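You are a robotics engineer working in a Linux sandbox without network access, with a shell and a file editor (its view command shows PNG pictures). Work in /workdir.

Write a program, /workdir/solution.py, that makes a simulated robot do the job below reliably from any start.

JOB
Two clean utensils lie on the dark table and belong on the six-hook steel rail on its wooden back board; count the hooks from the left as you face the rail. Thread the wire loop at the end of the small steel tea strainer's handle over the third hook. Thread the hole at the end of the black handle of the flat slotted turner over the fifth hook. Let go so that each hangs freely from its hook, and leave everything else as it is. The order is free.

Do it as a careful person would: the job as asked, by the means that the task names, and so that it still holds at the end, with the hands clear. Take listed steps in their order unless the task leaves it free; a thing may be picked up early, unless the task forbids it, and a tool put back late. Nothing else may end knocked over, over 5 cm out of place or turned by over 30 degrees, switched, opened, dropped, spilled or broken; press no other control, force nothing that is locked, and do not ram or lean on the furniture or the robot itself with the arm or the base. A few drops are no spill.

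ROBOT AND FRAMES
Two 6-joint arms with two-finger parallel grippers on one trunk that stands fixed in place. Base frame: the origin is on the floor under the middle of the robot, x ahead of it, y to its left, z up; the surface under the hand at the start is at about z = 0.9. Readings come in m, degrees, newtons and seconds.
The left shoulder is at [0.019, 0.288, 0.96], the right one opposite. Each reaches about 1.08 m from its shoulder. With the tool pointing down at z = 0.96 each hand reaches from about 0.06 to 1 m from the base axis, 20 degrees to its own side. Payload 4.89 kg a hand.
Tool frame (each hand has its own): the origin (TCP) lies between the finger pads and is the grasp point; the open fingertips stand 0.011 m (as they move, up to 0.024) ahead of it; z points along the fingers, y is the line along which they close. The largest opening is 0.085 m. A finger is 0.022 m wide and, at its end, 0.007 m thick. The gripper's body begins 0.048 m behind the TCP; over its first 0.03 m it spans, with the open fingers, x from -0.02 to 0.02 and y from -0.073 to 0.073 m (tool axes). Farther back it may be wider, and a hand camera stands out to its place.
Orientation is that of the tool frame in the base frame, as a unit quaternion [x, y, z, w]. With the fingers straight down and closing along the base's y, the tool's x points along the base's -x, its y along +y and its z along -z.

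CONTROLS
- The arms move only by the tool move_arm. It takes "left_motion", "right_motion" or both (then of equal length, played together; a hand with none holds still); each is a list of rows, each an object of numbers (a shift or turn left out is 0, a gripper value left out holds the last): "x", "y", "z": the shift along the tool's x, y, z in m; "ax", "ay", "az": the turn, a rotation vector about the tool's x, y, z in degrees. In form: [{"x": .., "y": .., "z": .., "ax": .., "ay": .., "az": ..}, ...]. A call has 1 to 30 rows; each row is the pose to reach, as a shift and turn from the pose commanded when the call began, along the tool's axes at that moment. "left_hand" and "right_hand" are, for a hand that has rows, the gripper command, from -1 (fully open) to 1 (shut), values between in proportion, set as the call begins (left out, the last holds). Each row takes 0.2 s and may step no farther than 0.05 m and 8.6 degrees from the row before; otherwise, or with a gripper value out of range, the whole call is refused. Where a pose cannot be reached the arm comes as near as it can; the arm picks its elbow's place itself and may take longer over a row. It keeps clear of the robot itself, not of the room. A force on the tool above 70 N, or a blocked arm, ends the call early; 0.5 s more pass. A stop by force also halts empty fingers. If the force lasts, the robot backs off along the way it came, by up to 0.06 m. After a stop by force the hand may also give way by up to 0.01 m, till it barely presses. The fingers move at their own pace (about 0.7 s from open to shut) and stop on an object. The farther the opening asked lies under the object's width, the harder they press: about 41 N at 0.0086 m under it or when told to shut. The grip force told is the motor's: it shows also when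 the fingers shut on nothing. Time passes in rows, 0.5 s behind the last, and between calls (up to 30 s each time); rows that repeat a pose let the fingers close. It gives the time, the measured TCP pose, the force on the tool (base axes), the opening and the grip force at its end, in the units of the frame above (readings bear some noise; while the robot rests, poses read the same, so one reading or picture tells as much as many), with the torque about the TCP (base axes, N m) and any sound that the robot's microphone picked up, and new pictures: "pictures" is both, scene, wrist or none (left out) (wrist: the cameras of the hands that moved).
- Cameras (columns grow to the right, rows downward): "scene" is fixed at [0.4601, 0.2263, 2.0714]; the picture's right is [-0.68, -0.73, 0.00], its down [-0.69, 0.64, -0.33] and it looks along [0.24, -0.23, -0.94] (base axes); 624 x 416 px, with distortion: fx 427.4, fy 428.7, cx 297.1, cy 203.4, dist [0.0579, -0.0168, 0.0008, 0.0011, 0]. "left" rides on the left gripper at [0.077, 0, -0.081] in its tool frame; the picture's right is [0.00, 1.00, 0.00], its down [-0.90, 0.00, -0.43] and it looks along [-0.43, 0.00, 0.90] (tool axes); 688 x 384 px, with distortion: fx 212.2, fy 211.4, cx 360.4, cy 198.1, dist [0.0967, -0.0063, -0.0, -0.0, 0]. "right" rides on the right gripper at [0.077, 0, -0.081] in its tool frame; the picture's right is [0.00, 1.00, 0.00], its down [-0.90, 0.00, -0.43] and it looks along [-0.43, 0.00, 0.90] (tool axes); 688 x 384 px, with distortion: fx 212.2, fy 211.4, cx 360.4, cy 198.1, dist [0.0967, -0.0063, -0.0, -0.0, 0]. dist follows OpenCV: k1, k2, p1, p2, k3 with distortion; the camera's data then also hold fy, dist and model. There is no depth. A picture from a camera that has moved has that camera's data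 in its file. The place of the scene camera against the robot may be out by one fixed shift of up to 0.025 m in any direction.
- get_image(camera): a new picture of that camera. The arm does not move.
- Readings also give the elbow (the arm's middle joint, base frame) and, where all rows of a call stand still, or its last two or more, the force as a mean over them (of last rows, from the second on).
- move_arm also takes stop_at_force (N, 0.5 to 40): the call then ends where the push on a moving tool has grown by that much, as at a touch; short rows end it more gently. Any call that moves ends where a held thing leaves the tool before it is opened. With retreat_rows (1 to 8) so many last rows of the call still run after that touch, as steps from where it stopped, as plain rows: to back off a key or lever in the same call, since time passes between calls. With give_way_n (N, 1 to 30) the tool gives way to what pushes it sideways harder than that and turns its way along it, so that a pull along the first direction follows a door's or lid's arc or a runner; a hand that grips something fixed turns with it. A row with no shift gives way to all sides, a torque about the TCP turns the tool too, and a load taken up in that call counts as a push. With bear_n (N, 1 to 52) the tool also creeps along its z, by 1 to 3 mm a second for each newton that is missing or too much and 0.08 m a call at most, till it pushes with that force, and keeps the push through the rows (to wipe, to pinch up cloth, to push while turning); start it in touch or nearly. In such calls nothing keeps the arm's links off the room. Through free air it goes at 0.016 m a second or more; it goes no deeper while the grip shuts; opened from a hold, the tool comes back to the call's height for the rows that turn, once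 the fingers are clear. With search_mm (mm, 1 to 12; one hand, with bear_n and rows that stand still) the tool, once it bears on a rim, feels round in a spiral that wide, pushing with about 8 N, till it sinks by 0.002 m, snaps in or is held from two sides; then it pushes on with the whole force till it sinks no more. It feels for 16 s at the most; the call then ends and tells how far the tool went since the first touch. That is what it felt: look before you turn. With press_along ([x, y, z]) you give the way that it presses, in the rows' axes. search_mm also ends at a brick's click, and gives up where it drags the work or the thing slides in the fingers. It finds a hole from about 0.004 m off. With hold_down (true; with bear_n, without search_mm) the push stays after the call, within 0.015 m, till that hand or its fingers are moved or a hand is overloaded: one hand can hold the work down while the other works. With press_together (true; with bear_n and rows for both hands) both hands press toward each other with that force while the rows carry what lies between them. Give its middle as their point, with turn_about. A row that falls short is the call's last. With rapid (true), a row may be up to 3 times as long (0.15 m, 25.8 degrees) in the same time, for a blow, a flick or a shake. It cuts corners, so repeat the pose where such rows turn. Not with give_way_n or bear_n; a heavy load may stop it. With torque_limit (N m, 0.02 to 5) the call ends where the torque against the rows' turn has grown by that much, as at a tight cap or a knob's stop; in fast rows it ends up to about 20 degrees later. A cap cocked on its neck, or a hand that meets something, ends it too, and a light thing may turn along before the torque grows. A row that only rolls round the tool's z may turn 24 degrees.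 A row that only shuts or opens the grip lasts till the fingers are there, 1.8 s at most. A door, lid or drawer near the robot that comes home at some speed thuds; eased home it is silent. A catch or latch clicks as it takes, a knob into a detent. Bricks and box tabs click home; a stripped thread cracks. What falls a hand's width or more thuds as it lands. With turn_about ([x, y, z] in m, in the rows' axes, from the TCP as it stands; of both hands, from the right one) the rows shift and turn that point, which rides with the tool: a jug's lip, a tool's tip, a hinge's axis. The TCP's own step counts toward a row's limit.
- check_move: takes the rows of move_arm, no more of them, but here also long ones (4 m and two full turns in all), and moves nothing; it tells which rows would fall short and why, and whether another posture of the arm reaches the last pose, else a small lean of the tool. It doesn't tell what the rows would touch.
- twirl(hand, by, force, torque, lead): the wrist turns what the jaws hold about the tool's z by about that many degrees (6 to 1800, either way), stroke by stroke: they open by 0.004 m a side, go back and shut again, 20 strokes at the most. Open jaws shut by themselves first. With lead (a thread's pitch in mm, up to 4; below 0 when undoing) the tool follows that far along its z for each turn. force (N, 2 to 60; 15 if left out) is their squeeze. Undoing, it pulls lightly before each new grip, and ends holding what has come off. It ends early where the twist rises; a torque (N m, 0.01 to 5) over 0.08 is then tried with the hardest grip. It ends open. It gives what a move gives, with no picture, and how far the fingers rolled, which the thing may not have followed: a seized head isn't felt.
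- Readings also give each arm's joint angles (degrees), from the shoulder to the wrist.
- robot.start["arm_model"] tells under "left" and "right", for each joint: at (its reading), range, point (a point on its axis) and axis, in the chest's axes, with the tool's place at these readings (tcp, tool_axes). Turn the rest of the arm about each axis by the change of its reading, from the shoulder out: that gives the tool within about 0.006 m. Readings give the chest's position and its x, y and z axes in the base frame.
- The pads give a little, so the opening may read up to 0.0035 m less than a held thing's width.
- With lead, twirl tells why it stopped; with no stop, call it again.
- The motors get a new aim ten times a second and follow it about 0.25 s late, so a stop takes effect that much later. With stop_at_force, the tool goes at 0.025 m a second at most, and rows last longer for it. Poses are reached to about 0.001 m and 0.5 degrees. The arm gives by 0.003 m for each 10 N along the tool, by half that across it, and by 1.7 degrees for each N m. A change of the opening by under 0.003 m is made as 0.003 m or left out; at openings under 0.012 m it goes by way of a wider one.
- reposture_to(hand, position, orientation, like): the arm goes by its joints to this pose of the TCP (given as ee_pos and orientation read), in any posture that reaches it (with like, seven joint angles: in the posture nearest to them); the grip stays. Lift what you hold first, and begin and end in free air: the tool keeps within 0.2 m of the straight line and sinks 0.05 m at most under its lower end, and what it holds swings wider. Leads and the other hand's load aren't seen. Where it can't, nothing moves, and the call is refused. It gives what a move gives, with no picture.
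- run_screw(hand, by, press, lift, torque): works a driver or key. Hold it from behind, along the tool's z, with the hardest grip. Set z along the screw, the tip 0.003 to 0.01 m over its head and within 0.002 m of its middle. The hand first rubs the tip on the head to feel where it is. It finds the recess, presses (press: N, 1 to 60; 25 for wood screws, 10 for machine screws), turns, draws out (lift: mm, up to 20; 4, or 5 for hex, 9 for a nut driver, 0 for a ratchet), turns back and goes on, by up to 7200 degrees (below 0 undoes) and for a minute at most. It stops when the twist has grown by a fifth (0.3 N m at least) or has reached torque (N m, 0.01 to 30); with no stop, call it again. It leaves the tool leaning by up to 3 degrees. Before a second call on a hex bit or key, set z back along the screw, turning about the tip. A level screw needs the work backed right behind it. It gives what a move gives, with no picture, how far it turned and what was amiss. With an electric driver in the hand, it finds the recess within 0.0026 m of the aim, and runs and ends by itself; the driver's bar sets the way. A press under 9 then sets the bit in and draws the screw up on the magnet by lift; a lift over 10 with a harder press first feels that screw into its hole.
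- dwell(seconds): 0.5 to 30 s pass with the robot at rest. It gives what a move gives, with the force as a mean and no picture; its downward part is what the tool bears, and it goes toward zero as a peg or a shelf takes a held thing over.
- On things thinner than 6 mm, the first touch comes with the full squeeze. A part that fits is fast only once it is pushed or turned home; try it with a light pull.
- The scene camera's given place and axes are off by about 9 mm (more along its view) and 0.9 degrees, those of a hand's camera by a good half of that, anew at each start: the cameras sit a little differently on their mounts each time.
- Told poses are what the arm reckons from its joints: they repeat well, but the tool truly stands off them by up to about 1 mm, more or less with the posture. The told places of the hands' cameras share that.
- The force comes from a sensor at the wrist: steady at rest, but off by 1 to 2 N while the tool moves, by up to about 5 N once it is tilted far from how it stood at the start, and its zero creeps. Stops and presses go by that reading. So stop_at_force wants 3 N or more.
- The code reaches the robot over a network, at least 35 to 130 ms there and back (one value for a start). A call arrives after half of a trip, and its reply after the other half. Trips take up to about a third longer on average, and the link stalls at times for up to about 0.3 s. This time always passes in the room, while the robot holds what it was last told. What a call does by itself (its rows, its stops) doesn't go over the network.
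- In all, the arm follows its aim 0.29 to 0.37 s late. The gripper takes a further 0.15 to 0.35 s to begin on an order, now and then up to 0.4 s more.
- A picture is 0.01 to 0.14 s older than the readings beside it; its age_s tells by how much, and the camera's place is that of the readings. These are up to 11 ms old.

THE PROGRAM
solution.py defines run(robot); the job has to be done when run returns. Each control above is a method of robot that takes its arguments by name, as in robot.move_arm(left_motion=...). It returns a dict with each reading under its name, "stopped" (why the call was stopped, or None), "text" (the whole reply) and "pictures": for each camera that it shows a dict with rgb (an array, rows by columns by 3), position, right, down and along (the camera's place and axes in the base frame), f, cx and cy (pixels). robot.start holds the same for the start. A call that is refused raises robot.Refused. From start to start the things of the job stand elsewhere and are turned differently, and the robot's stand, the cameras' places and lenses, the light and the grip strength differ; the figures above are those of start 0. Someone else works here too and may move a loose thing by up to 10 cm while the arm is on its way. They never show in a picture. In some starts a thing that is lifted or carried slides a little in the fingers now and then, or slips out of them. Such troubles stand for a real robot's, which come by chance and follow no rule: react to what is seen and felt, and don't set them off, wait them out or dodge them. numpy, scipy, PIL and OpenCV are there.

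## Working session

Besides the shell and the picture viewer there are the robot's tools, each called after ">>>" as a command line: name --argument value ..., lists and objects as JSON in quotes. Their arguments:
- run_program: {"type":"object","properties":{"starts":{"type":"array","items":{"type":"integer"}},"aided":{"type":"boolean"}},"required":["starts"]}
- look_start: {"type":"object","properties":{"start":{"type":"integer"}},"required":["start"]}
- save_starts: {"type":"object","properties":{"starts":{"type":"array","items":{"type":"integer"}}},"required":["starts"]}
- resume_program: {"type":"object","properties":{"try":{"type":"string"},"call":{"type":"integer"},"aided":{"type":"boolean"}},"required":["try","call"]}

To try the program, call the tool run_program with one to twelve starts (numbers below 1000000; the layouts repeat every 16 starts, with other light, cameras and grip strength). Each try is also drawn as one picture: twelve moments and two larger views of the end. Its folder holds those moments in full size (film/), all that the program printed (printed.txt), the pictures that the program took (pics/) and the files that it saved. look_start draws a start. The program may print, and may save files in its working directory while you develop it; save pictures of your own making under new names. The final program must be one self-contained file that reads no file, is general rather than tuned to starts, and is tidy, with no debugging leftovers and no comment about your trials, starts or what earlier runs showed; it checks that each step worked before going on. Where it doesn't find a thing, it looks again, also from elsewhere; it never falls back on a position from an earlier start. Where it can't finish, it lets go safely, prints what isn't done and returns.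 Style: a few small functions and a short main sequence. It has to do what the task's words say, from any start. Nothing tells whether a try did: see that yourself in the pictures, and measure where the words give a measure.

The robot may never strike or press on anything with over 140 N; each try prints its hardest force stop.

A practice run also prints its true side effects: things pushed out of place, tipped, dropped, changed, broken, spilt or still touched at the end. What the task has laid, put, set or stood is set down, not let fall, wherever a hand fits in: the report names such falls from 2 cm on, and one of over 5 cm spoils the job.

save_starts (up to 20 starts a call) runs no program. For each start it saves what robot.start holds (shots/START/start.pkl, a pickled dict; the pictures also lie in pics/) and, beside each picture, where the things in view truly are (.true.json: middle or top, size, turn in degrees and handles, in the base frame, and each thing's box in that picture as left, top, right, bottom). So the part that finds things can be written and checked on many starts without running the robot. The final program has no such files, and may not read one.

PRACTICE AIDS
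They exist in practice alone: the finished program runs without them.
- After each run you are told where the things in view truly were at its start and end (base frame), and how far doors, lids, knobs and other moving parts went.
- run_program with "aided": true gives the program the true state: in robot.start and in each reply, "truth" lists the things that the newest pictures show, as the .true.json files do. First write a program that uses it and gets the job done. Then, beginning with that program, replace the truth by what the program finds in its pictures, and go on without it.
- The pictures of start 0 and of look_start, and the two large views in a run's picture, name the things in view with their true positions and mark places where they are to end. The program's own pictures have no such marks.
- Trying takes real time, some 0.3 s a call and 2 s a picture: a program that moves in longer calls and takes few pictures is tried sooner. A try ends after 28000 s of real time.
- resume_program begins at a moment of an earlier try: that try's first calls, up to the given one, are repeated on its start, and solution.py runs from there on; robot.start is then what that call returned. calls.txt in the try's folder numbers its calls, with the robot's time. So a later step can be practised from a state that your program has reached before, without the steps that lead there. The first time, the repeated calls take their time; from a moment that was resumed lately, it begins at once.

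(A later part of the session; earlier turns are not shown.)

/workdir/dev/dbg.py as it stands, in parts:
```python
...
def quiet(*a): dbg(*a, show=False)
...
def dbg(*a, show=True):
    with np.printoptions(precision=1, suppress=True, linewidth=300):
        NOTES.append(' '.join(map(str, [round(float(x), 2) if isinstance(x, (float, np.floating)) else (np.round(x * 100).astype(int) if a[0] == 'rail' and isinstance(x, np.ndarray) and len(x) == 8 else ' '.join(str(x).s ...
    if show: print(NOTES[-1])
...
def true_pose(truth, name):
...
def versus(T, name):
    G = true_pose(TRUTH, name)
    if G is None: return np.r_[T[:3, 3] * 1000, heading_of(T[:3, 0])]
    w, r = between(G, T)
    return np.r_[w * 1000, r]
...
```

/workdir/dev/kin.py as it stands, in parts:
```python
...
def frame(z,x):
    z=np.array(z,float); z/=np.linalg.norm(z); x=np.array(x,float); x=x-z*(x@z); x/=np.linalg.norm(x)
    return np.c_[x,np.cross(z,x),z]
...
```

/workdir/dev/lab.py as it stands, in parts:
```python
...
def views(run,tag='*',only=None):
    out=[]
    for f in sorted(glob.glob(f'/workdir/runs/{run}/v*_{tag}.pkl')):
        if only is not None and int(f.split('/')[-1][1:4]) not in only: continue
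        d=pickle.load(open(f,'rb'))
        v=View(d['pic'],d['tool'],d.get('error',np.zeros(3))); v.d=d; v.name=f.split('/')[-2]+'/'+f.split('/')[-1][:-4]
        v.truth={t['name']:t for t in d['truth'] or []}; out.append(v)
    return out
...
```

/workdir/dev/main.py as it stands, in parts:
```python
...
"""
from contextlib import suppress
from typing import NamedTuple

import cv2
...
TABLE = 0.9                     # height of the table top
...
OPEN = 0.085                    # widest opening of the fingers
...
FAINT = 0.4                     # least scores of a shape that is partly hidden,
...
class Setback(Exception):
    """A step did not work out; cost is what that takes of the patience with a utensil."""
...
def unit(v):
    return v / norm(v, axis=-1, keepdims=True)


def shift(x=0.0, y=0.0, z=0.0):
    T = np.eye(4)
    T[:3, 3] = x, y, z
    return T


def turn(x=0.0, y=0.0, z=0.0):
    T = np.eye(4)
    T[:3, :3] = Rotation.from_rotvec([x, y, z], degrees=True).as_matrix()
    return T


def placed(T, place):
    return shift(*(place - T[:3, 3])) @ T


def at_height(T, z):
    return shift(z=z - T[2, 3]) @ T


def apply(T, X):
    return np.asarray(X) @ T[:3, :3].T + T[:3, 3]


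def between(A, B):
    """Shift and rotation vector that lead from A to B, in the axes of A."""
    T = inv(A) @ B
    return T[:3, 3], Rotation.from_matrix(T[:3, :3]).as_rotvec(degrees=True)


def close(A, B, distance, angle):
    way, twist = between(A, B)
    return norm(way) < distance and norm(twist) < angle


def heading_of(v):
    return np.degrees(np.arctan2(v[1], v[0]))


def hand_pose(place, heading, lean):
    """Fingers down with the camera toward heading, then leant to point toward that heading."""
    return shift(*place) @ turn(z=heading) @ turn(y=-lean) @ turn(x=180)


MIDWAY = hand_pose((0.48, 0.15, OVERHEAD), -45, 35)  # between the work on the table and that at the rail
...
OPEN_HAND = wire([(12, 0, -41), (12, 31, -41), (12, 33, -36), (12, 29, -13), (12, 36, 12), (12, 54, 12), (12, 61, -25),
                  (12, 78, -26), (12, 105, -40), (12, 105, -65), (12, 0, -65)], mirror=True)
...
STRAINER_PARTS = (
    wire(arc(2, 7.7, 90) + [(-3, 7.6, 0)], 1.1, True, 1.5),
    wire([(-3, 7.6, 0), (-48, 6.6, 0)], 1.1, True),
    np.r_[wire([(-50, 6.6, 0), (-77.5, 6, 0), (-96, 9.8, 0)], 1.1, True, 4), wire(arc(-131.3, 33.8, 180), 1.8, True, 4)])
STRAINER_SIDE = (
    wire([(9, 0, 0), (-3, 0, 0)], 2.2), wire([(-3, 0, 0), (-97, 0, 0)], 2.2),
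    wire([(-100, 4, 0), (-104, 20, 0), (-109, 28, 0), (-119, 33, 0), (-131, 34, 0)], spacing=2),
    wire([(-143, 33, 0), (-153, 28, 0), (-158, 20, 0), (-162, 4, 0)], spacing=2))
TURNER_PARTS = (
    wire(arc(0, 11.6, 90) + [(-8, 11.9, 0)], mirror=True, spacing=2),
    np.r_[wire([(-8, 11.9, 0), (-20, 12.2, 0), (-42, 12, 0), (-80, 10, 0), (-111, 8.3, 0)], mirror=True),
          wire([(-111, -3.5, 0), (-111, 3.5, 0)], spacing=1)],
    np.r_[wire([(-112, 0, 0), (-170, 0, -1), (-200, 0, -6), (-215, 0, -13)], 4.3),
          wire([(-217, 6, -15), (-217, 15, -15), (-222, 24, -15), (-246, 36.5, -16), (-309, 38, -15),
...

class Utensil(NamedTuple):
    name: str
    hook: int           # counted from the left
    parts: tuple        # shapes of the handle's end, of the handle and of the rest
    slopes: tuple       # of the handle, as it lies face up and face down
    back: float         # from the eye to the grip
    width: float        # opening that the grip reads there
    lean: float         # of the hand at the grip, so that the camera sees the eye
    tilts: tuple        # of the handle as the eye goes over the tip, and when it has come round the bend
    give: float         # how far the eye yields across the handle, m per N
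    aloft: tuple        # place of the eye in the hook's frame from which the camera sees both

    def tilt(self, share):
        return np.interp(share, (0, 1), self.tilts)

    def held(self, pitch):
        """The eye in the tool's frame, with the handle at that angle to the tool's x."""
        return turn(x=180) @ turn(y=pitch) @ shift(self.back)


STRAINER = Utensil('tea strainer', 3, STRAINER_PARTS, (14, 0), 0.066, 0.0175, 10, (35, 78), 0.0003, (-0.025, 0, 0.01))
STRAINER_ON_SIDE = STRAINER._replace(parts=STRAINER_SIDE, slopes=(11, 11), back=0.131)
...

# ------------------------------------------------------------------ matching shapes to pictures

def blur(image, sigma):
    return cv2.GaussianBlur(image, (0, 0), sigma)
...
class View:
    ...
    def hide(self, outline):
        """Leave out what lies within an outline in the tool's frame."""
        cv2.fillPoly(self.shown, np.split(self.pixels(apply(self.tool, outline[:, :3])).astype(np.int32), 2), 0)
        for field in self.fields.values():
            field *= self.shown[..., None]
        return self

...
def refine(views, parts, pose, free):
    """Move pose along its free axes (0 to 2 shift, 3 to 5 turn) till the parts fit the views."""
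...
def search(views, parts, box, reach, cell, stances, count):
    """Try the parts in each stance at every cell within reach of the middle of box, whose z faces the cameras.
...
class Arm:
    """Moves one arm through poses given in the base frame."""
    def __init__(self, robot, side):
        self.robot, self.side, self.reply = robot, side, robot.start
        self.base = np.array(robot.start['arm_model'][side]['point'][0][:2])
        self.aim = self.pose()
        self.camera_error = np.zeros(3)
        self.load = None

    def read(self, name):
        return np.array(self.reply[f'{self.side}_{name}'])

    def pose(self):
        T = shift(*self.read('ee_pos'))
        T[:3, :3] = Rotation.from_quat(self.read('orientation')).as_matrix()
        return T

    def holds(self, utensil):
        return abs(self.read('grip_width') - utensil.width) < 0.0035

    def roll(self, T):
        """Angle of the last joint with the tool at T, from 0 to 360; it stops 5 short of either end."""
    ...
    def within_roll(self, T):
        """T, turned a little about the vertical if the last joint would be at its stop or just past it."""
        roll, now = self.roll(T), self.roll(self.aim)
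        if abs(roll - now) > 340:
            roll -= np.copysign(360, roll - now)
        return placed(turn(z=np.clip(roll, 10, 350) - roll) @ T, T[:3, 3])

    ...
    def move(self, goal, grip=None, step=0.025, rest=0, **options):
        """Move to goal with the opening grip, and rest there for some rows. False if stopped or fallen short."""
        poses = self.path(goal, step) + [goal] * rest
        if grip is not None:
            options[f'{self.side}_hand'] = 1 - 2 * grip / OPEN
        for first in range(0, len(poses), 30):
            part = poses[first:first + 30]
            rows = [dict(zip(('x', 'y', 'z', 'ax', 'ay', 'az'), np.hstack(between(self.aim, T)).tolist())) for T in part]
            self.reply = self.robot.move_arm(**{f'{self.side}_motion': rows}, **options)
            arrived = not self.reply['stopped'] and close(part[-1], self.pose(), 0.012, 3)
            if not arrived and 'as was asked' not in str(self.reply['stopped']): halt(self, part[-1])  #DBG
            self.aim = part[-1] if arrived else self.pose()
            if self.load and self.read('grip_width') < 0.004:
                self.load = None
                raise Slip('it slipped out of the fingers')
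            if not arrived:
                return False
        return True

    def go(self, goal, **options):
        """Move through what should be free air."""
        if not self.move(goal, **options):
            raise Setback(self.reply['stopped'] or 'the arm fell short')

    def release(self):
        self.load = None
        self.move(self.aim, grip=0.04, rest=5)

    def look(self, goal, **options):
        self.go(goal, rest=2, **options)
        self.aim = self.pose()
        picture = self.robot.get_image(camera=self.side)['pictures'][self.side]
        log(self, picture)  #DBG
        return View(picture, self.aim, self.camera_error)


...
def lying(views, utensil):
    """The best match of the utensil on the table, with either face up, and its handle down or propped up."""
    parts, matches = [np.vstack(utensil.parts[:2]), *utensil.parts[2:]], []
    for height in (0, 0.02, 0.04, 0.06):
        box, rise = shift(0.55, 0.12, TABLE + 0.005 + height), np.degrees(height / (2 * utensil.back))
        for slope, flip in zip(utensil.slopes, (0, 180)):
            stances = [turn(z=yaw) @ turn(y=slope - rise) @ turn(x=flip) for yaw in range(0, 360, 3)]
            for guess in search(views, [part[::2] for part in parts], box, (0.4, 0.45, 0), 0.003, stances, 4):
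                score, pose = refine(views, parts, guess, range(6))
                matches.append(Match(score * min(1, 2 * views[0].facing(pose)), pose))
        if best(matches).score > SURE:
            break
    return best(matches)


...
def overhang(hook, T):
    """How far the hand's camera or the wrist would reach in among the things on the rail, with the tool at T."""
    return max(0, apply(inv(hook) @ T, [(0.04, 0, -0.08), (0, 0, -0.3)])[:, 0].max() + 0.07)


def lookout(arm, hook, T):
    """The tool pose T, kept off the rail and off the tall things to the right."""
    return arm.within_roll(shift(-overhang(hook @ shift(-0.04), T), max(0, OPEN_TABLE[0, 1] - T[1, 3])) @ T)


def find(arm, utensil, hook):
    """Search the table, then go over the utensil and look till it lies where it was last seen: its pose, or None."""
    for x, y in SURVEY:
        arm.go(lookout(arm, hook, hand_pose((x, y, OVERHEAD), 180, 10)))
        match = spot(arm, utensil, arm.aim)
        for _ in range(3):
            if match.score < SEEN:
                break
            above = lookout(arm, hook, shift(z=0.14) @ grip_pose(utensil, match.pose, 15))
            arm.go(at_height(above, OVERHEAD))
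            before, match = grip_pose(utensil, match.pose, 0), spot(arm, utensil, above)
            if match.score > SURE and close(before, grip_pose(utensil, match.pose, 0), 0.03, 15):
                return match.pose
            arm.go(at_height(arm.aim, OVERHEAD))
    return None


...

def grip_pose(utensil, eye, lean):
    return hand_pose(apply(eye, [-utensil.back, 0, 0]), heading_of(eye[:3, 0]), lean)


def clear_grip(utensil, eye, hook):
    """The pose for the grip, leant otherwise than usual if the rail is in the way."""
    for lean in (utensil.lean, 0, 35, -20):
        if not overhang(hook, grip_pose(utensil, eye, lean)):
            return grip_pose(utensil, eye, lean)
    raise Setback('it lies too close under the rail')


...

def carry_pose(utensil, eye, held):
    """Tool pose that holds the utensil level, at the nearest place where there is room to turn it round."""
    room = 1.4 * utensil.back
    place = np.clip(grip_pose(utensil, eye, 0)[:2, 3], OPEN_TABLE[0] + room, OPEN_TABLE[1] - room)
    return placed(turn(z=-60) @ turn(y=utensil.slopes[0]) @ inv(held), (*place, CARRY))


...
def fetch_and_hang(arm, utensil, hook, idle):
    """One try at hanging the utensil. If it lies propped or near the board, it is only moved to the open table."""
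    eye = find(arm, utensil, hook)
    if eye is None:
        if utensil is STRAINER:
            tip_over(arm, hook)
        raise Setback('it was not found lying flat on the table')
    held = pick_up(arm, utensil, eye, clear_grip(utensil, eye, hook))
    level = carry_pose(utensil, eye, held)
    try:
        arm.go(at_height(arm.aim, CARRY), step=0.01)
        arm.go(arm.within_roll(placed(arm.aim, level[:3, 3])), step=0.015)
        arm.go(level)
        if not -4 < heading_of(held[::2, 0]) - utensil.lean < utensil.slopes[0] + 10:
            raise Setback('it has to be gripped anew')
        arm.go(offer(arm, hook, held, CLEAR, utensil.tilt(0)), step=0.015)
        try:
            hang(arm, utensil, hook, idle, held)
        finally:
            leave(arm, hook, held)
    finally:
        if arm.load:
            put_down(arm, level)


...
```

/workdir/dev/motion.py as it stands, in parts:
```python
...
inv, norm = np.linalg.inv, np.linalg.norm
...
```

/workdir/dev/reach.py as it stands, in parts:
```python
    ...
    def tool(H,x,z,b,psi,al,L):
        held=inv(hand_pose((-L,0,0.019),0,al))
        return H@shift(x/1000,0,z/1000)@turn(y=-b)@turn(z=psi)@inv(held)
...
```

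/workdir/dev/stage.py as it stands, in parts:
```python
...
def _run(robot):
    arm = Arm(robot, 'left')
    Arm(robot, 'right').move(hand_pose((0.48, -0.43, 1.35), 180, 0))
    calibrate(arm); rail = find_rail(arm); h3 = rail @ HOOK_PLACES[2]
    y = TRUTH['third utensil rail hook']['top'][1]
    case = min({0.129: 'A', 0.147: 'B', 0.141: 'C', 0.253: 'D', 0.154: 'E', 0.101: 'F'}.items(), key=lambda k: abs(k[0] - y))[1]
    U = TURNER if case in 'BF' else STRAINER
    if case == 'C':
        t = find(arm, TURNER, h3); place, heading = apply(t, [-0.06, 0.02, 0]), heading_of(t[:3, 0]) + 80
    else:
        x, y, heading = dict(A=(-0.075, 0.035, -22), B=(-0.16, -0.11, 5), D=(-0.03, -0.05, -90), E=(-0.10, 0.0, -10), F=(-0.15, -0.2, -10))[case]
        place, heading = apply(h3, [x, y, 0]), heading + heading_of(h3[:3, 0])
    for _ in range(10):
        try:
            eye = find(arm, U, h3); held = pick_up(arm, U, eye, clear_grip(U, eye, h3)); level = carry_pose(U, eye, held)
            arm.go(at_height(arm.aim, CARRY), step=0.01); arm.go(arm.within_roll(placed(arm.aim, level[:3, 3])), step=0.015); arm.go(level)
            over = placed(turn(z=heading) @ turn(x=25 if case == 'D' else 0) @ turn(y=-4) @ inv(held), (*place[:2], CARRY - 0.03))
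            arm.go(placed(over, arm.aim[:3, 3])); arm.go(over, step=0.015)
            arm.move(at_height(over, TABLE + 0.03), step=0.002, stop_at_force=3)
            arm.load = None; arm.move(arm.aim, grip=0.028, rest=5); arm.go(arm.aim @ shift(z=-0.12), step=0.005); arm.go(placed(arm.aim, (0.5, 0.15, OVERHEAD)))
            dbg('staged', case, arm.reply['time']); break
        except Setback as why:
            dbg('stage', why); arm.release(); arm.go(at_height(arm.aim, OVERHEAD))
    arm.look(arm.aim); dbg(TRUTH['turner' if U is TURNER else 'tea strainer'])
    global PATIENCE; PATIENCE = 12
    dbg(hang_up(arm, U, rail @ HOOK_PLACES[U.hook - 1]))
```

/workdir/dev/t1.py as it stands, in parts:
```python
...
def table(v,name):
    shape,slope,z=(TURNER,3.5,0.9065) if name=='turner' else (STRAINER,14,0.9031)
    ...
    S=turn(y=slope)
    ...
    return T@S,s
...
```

View /workdir/view/a.png

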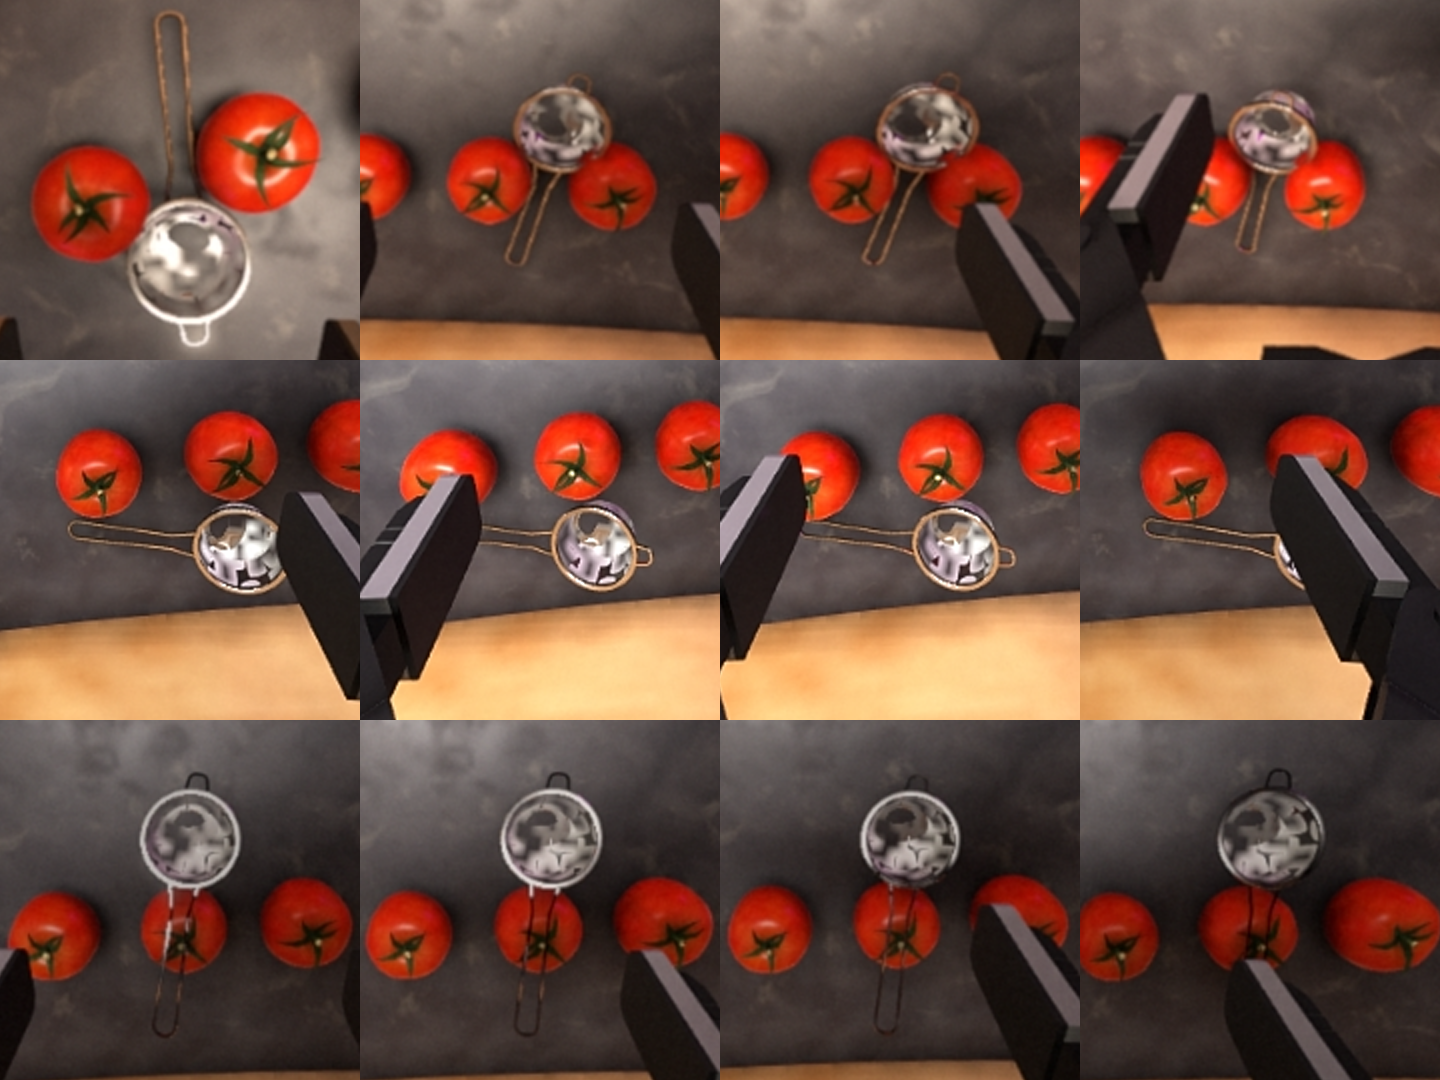

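```bash
cd /workdir/dev; cp main.py main_v027.py; sed -i 's/for height in (0, 0.02, 0.04, 0.06):/for height in (0, 0.025, 0.05, 0.075):/' main.py; cat > t26.py <<'E'
from lab import *
import multiprocessing as mp
def job(a):
    run,n=a
    V=[v.hide(OPEN_HAND) for v in views(run,'spot',only=(n,n+1))]
    m=lying(V,STRAINER); G=true_pose(V[0].truth,'tea strainer')
    r=refine(V,[np.vstack(STRAINER_PARTS[:2]),STRAINER_PARTS[2]],G,range(6))
    return run,n,V[0].tool[:3,3]*1000,V[1].tool[:3,3]*1000,round(m.score,2),m.pose[:3,3]*1000,'true',G[:3,3]*1000,round(r.score,2),r.pose[:3,3]*1000
for r in mp.Pool(2).map(job,[('027_start97',24),('027_start97',18),('027_start97',28),('027_start97',30),('024_start11',45)]): print(*r)
E
python3 t26.py
```

```text
027_start97 24 [ 634.4   89.6 1140.5] [ 635.3  149.7 1139.9] 0.47 [603.  157.8 903.3] true [764.2 133.6 971.2] 0.64 [765.  132.2 970.5]
027_start97 18 [ 600.    19.2 1139.5] [ 600.4   80.  1139.7] 0.39 [731.4  55.5 948.6] true [764.2 133.6 971.2] 0.52 [764.7 132.2 970.2]
027_start97 28 [ 626.2  220.  1139.7] [ 627.8  280.  1140.4] 0.49 [603. 154. 915.] true [764.2 133.6 971.2] 0.27 [763.3 132.  972.6]
027_start97 30 [ 641.7  -50.  1140.4] [ 642.2   10.  1139.7] 0.42 [768.1 375.8 934. ] true [764.2 133.6 971.2] 0.08 [764.8 134.1 970.2]
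024_start11 45 [ 678.6   88.5 1141. ] [ 679.6  149.3 1139.9] 0.71 [855.4  84.  955.3] true [852.2  86.4 953.8] 0.72 [853.8  84.2 957.2]
```

```bash
cd /workdir/dev; cat > t27.py <<'E'
from lab import *
U=STRAINER; parts=[np.vstack(U.parts[:2]),U.parts[2]]
for run,n in (('027_start97',24),('027_start97',18),('027_start108',29),('027_start0',29),('024_start11',45)):
    V=[v.hide(OPEN_HAND) for v in views(run,'spot',only=(n,n+1))]; G=true_pose(V[0].truth,'tea strainer')
    height=round((G[2,3]-0.905)/0.025)*0.025
    for cell,sub in ((0.003,2),(0.003,1),(0.002,2)):
        t=time.time()
        box, rise = shift(0.55, 0.12, TABLE + 0.005 + height), np.degrees(height / (2 * U.back))
        st=[turn(z=yaw) @ turn(y=14 - rise) for yaw in range(0, 360, 3)]
        P=search(V,[p[::sub] for p in parts],box,(0.4,0.45,0),cell,st,30)
        print(run,n,height,cell,sub,[i for i,p in enumerate(P) if norm(p[:2,3]-G[:2,3])<0.012 and p[:3,0]@G[:3,0]>0.97][:1],round(time.time()-t,1))
E
python3 t27.py
```

```text
027_start97 24 0.07500000000000001 0.003 2 [] 1.2
027_start97 24 0.07500000000000001 0.003 1 [] 1.5
027_start97 24 0.07500000000000001 0.002 2 [0] 3.1
027_start97 18 0.07500000000000001 0.003 2 [] 1.0
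027_start97 18 0.07500000000000001 0.003 1 [] 1.5
027_start97 18 0.07500000000000001 0.002 2 [5] 2.9
027_start108 29 0.0 0.003 2 [5] 0.9
027_start108 29 0.0 0.003 1 [5] 1.4
027_start108 29 0.0 0.002 2 [0] 2.5
027_start0 29 0.0 0.003 2 [0] 0.9
027_start0 29 0.0 0.003 1 [0] 1.4
027_start0 29 0.0 0.002 2 [0] 2.5
024_start11 45 0.05 0.003 2 [1] 0.7
024_start11 45 0.05 0.003 1 [0] 1.2
024_start11 45 0.05 0.002 2 [0] 2.0
```

```bash
cd /workdir/dev; python3 - <<'E'
s=open('main.py').read()
def rep(a,b,n=1):
    global s
    assert s.count(a)==n,(s.count(a),a)
    s=s.replace(a,b)
rep("from contextlib import suppress\n","from contextlib import suppress\nfrom itertools import product\n")
a=s.index('class Utensil'); b=s.index('    def tilt(self')
s=s[:a]+'''class Utensil(NamedTuple):
    name: str
    hook: int           # counted from the left
    parts: tuple        # shapes of the handle's end, of the handle and of the rest
    cell: float         # of the grid on which the table is searched for it
    slopes: tuple       # of the handle, as it lies face up and face down
    back: float         # from the eye to the grip
    width: float        # opening that the grip reads there
    spare: tuple        # the same two for a second grip, by which it is fetched from a tight place
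    lean: float         # of the hand at the grip, so that the camera sees the eye
    tilts: tuple        # of the handle as the eye goes over the tip, and when it has come round the bend
    give: float         # how far the eye yields across the handle, m per N
    aloft: tuple        # place of the eye in the hook's frame from which the camera sees both

'''+s[b:]
a=s.index("STRAINER = Utensil("); b=s.index('\n\n# ------------------------------------------------------------------ matching')
s=s[:a]+'''STRAINER = Utensil('tea strainer', hook=3, parts=STRAINER_PARTS, cell=0.002, slopes=(14, 0), back=0.066, width=0.0175,
                   spare=(0.131, 0.067), lean=10, tilts=(35, 78), give=0.0003, aloft=(-0.025, 0, 0.01))
TURNER = Utensil('slotted turner', hook=5, parts=TURNER_PARTS, cell=0.003, slopes=(3.5, 0), back=0.136, width=0.0088,
                 spare=(0.18, 0.0088), lean=35, tilts=(12, 66), give=0.0005, aloft=(-0.01, 0, 0.025))
STRAINER_ON_SIDE = STRAINER._replace(parts=STRAINER_SIDE, slopes=(11, 11), back=STRAINER.spare[0])
'''+s[b:]
rep("box, (0.4, 0.45, 0), 0.003, stances, 4)","box, (0.4, 0.45, 0), utensil.cell, stances, 4)")
rep('''    def holds(self, utensil):
        return abs(self.read('grip_width') - utensil.width) < 0.0035

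''','')
rep("        self.camera_error = np.zeros(3)\n        self.load = None\n","        self.camera_error = np.zeros(3)\n        self.loaded = False\n")
rep("            if self.load and self.read('grip_width') < 0.004:\n                self.load = None\n","            if self.loaded and self.read('grip_width') < 0.004:\n                self.loaded = False\n")
rep("        self.load = None\n        self.move(self.aim, grip=0.04, rest=5)","        self.loaded = False\n        self.move(self.aim, grip=self.read('grip_width') + 0.025, rest=5)")
rep("options[f'{self.side}_hand'] = 1 - 2 * grip / OPEN","options[f'{self.side}_hand'] = float(1 - 2 * min(1, grip / OPEN))")
rep("        if arm.load:","        if arm.loaded:")
rep('''    """How far the hand's camera or the wrist would reach in among the things on the rail, with the tool at T."""
    return max(0, apply(inv(hook) @ T, [(0.04, 0, -0.08), (0, 0, -0.3)])[:, 0].max() + 0.07)''',
'''    """How far the hand or the wrist would reach in among the things on the rail, with the tool at T."""
    return max(0, apply(inv(hook) @ T, [(0, 0, -0.08), (0, 0, -0.3)])[:, 0].max() + 0.07)''')
rep("overhang(hook @ shift(-0.04), T)","overhang(hook @ shift(-0.045), T)")
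rep("grip_pose(utensil, match.pose, 15)","grip_pose(match.pose, utensil.back, 15)")
rep("grip_pose(utensil, match.pose, 0)","grip_pose(match.pose, utensil.back)",2)
rep("grip_pose(utensil, eye, 0)[:2, 3]","grip_pose(eye, utensil.back)[:2, 3]")
a=s.index('def grip_pose'); b=s.index('def carry_pose')
s=s[:a]+'''def grip_pose(eye, back, lean=0):
    return hand_pose(apply(eye, [-back, 0, 0]), heading_of(eye[:3, 0]), lean)


def grasp(arm, utensil, eye, grip, width):
    """Feel down toward the tool pose grip, watching that the utensil still lies there, and shut the fingers.

    True if they stop on it at that width; otherwise they are drawn back."""
    hover = grip @ shift(z=-0.07)
    arm.go(hover, grip=width + 0.022)
    for gap in (0.03, 0):
        score, seen = refine([arm.look(arm.aim)], [np.vstack(utensil.parts[:2])], eye, [0, 1, 2, 5])
        quiet('there', versus(seen, utensil.name), score, between(eye, seen)[0] * 1000, between(eye, seen)[1][2])  #DBG
        if score < FAINT or not close(eye, seen, 0.012, 8):
            raise Setback('it has been moved')
        if not arm.move(grip @ shift(z=-gap), step=0.002, stop_at_force=4):
            break
    quiet('touch', between(arm.aim, grip)[0][2] * 1000, (arm.aim[2, 3] - TABLE) * 1000, arm.read('contact_force'))  #DBG
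    if close(arm.aim, grip, 0.025, 5):
        arm.go(shift(z=0.001) @ arm.aim, grip=0, rest=6)
        quiet('width', arm.read('grip_width') * 1000, arm.read('contact_force'))  #DBG
        arm.loaded = abs(arm.read('grip_width') - width) < 0.004
        if arm.loaded:
            return True
        arm.release()
    arm.go(hover)
    return False


def pick_up(arm, utensil, eye, hook):
    """Grip the utensil in the first way that there is room for. Gives the eye in the tool's frame."""
    for lean, (back, width) in product((utensil.lean, 35, 0, -20), ((utensil.back, utensil.width), utensil.spare)):
        planned = grip_pose(eye, back, lean)
        if not overhang(hook, planned) and grasp(arm, utensil, eye, arm.within_roll(planned), width):
            short, pitch = between(arm.aim, planned)[0][2], heading_of(between(planned, eye)[0][::2])
            return shift(z=short - 0.001) @ utensil.held(pitch) @ shift(back - utensil.back)
    raise Setback('the fingers could not get hold of it')


def tip_over(arm, hook):
    """If the strainer lies on its side, tip it onto its bottom with a stroke against the top of its rim."""
    eye = find(arm, STRAINER_ON_SIDE, hook)
    if eye is None:
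        return
    rim, across = arm.within_roll(at_height(grip_pose(eye, STRAINER_ON_SIDE.back), TABLE + 0.068)), unit(eye[:2, 1])
    stroke = [shift(*distance * across) @ rim for distance in (-0.035, 0.055)]
    if not any(overhang(hook, pose) for pose in stroke):
        arm.go(shift(z=0.06) @ stroke[0], grip=0)
        for pose in stroke:
            arm.go(pose, step=0.005, stop_at_force=6)


'''+s[b:]
rep("    held = pick_up(arm, utensil, eye, clear_grip(utensil, eye, hook))\n","    held = pick_up(arm, utensil, eye, hook)\n")
rep("        if not -4 < heading_of(held[::2, 0]) - utensil.lean < utensil.slopes[0] + 10:","        if not close(held, utensil.held(utensil.lean + np.mean(utensil.slopes)), 0.03, 15):")
rep('''    """One try at hanging the utensil. If it lies propped or near the board, it is only moved to the open table."""''',
    '''    """One try at hanging the utensil. If it can't be gripped as usual, it is only moved to the open table."""''')
open('main.py','w').write(s)

s=open('stage.py').read()
s=s.replace("pick_up(arm, U, eye, clear_grip(U, eye, h3))","pick_up(arm, U, eye, h3)")
s=s.replace("{0.129: 'A', 0.147: 'B', 0.141: 'C', 0.253: 'D', 0.154: 'E', 0.101: 'F'}","{0.129: 'A', 0.147: 'G', 0.141: 'H', 0.253: 'D', 0.154: 'E', 0.101: 'I'}")
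s=s.replace("case in 'BF'","case in 'BFH'").replace("F=(-0.15, -0.2, -10))","F=(-0.15, -0.2, -10), G=(-0.25,0,0), H=(-0.3,0,0), I=(-0.15, 0.03, -35))")
s=s.replace("            over = placed(","""            if case in 'GH':
                flip(arm, U, held, level); dbg('staged', case, arm.reply['time']); break
            over = placed(""")
s=s.replace("eye = find(arm, U, h3); held = pick_up(arm, U, eye, h3)","eye = find(arm, U, h3); held = pick_up(arm, U._replace(lean=-35) if case == 'G' else U._replace(lean=5) if case == 'H' else U, eye, h3)")
s=s.replace("range(10)","range(6)").replace("PATIENCE = 12","PATIENCE = 18")
s+='''def flip(arm, U, held, level):
    if U is STRAINER:
        for tilt in (0, 60, 115): arm.go(placed(turn(z=-10) @ turn(y=-tilt) @ inv(held), (0.55, 0.25, TABLE + 0.17)))
        arm.move(at_height(arm.aim, TABLE + 0.095), step=0.003, stop_at_force=3)
    else:
        for roll in (0, 50, 100): arm.go(placed(turn(z=-90) @ turn(x=roll) @ inv(held), (0.6, 0.12, TABLE + 0.2)))
        arm.move(at_height(arm.aim, TABLE + 0.14), step=0.003, stop_at_force=3)
    arm.loaded = False; arm.move(arm.aim, grip=OPEN, rest=5); arm.move(shift(z=0.12) @ arm.aim, step=0.01); arm.go(MIDWAY)
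'''
open('stage.py','w').write(s)
E
awk 'length>121 && !/#DBG/ {print FILENAME": "FNR": "length}' main.py; grep -n "grip_pose(" main.py; python3 - <<'E'
import os; os.chdir('/workdir/dev')
exec(open('lab.py').read())
class A: base=np.array([0.019,0.288])
h=STRAINER.held(-21)
for t in (0,60,115):
    T=placed(turn(z=-10)@turn(y=-t)@inv(h),(0.55,0.25,1.07)); print(T[:3,2],T[:3,0],Arm.roll(A,T))
h=TURNER.held(8)
for r in (0,50,100):
    T=placed(turn(z=-90)@turn(x=r)@inv(h),(0.6,0.12,1.1)); print(T[:3,2],T[:3,0],Arm.roll(A,T))
E
```

```text
461:            above = lookout(arm, hook, shift(z=0.14) @ grip_pose(match.pose, utensil.back, 15))
463:            before, match = grip_pose(match.pose, utensil.back), spot(arm, utensil, above)
464:            if match.score > SURE and close(before, grip_pose(match.pose, utensil.back), 0.03, 15):
472:def grip_pose(eye, back, lean=0):
504:        planned = grip_pose(eye, back, lean)
516:    rim, across = arm.within_roll(at_height(grip_pose(eye, STRAINER_ON_SIDE.back), TABLE + 0.068)), unit(eye[:2, 1])
527:    place = np.clip(grip_pose(eye, utensil.back)[:2, 3], OPEN_TABLE[0] + room, OPEN_TABLE[1] - room)
[-0.4  0.1 -0.9] [ 0.9 -0.2 -0.4] 343.576624201967
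[ 0.6 -0.1 -0.8] [ 0.8 -0.1  0.6] 336.9245112729505
[ 1.  -0.2  0.1] [-0.1  0.   1. ] 3.097100239665466
[ 0.  -0.1 -1. ] [ 0.  -1.   0.1] 270.10156700425716
[ 0.8 -0.1 -0.6] [-0.1 -1.   0.1] 270.09539503505243
[ 1.  -0.1  0.2] [-0.1 -1.  -0. ] 269.97032112048953
```

```bash
cd /workdir; ls; ls dev; wc -l dev/main.py; cat dev/build.sh; cat dev/stage.py
```

```text
__pycache__
dev
pics
runs
shots
solution.py
start0
view
aided.py
base.py
build.sh
calib.py
cam.py
core.py
dbg.py
dry.py
exp2.py
exp_thread.py
fitshape.py
kin.py
lab.py
m0.pkl
main.py
main_v019.py
main_v020.py
main_v021.py
main_v022.py
main_v026.py
main_v027.py
mont.py
motion.py
off.py
off2.py
reach.py
side_022_start1.npy
side_022_start11.npy
stage.py
t1.py
t10.py
t11.py
t12.py
t13.py
t14.py
t15.py
t16.py
t17.py
t18.py
t19.py
t2.py
t20.pkl
t20.py
t21.py
t22.py
t23.py
t24.py
t25.py
t26.py
t27.py
t3.py
t4.py
t5.py
t6.py
t7.py
t8.py
t9.py
vision.py
739 dev/main.py
#!/bin/sh
# dbg: with the debug lines; anything else: the clean program
cd /workdir
if [ "$1" = dbg ]; then cat dev/main.py dev/dbg.py > solution.py; else grep -v '#DBG' dev/main.py > solution.py; fi
python3 -m py_compile solution.py


_job = _run
def _run(robot):
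    arm = Arm(robot, 'left')
    Arm(robot, 'right').move(hand_pose((0.48, -0.43, 1.35), 180, 0))
    calibrate(arm); rail = find_rail(arm); h3 = rail @ HOOK_PLACES[2]
    y = TRUTH['third utensil rail hook']['top'][1]
    case = min({0.129: 'A', 0.147: 'G', 0.141: 'H', 0.253: 'D', 0.154: 'E', 0.101: 'I'}.items(), key=lambda k: abs(k[0] - y))[1]
    U = TURNER if case in 'BFH' else STRAINER
    if case == 'C':
        t = find(arm, TURNER, h3); place, heading = apply(t, [-0.06, 0.02, 0]), heading_of(t[:3, 0]) + 80
    else:
        x, y, heading = dict(A=(-0.075, 0.035, -22), B=(-0.16, -0.11, 5), D=(-0.03, -0.05, -90), E=(-0.10, 0.0, -10), F=(-0.15, -0.2, -10), G=(-0.25,0,0), H=(-0.3,0,0), I=(-0.15, 0.03, -35))[case]
        place, heading = apply(h3, [x, y, 0]), heading + heading_of(h3[:3, 0])
    for _ in range(6):
        try:
            eye = find(arm, U, h3); held = pick_up(arm, U._replace(lean=-35) if case == 'G' else U._replace(lean=5) if case == 'H' else U, eye, h3); level = carry_pose(U, eye, held)
            arm.go(at_height(arm.aim, CARRY), step=0.01); arm.go(arm.within_roll(placed(arm.aim, level[:3, 3])), step=0.015); arm.go(level)
            if case in 'GH':
                flip(arm, U, held, level); dbg('staged', case, arm.reply['time']); break
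            over = placed(turn(z=heading) @ turn(x=25 if case == 'D' else 0) @ turn(y=-4) @ inv(held), (*place[:2], CARRY - 0.03))
            arm.go(placed(over, arm.aim[:3, 3])); arm.go(over, step=0.015)
            arm.move(at_height(over, TABLE + 0.03), step=0.002, stop_at_force=3)
            arm.load = None; arm.move(arm.aim, grip=0.028, rest=5); arm.go(arm.aim @ shift(z=-0.12), step=0.005); arm.go(placed(arm.aim, (0.5, 0.15, OVERHEAD)))
            dbg('staged', case, arm.reply['time']); break
        except Setback as why:
            dbg('stage', why); arm.release(); arm.go(at_height(arm.aim, OVERHEAD))
    arm.look(arm.aim); dbg(TRUTH['turner' if U is TURNER else 'tea strainer'])
    global PATIENCE; PATIENCE = 18
    dbg(hang_up(arm, U, rail @ HOOK_PLACES[U.hook - 1]))
def flip(arm, U, held, level):
    if U is STRAINER:
        for tilt in (0, 60, 115): arm.go(placed(turn(z=-10) @ turn(y=-tilt) @ inv(held), (0.55, 0.25, TABLE + 0.17)))
        arm.move(at_height(arm.aim, TABLE + 0.095), step=0.003, stop_at_force=3)
    else:
        for roll in (0, 50, 100): arm.go(placed(turn(z=-90) @ turn(x=roll) @ inv(held), (0.6, 0.12, TABLE + 0.2)))
        arm.move(at_height(arm.aim, TABLE + 0.14), step=0.003, stop_at_force=3)
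    arm.loaded = False; arm.move(arm.aim, grip=OPEN, rest=5); arm.move(shift(z=0.12) @ arm.aim, step=0.01); arm.go(MIDWAY)
```

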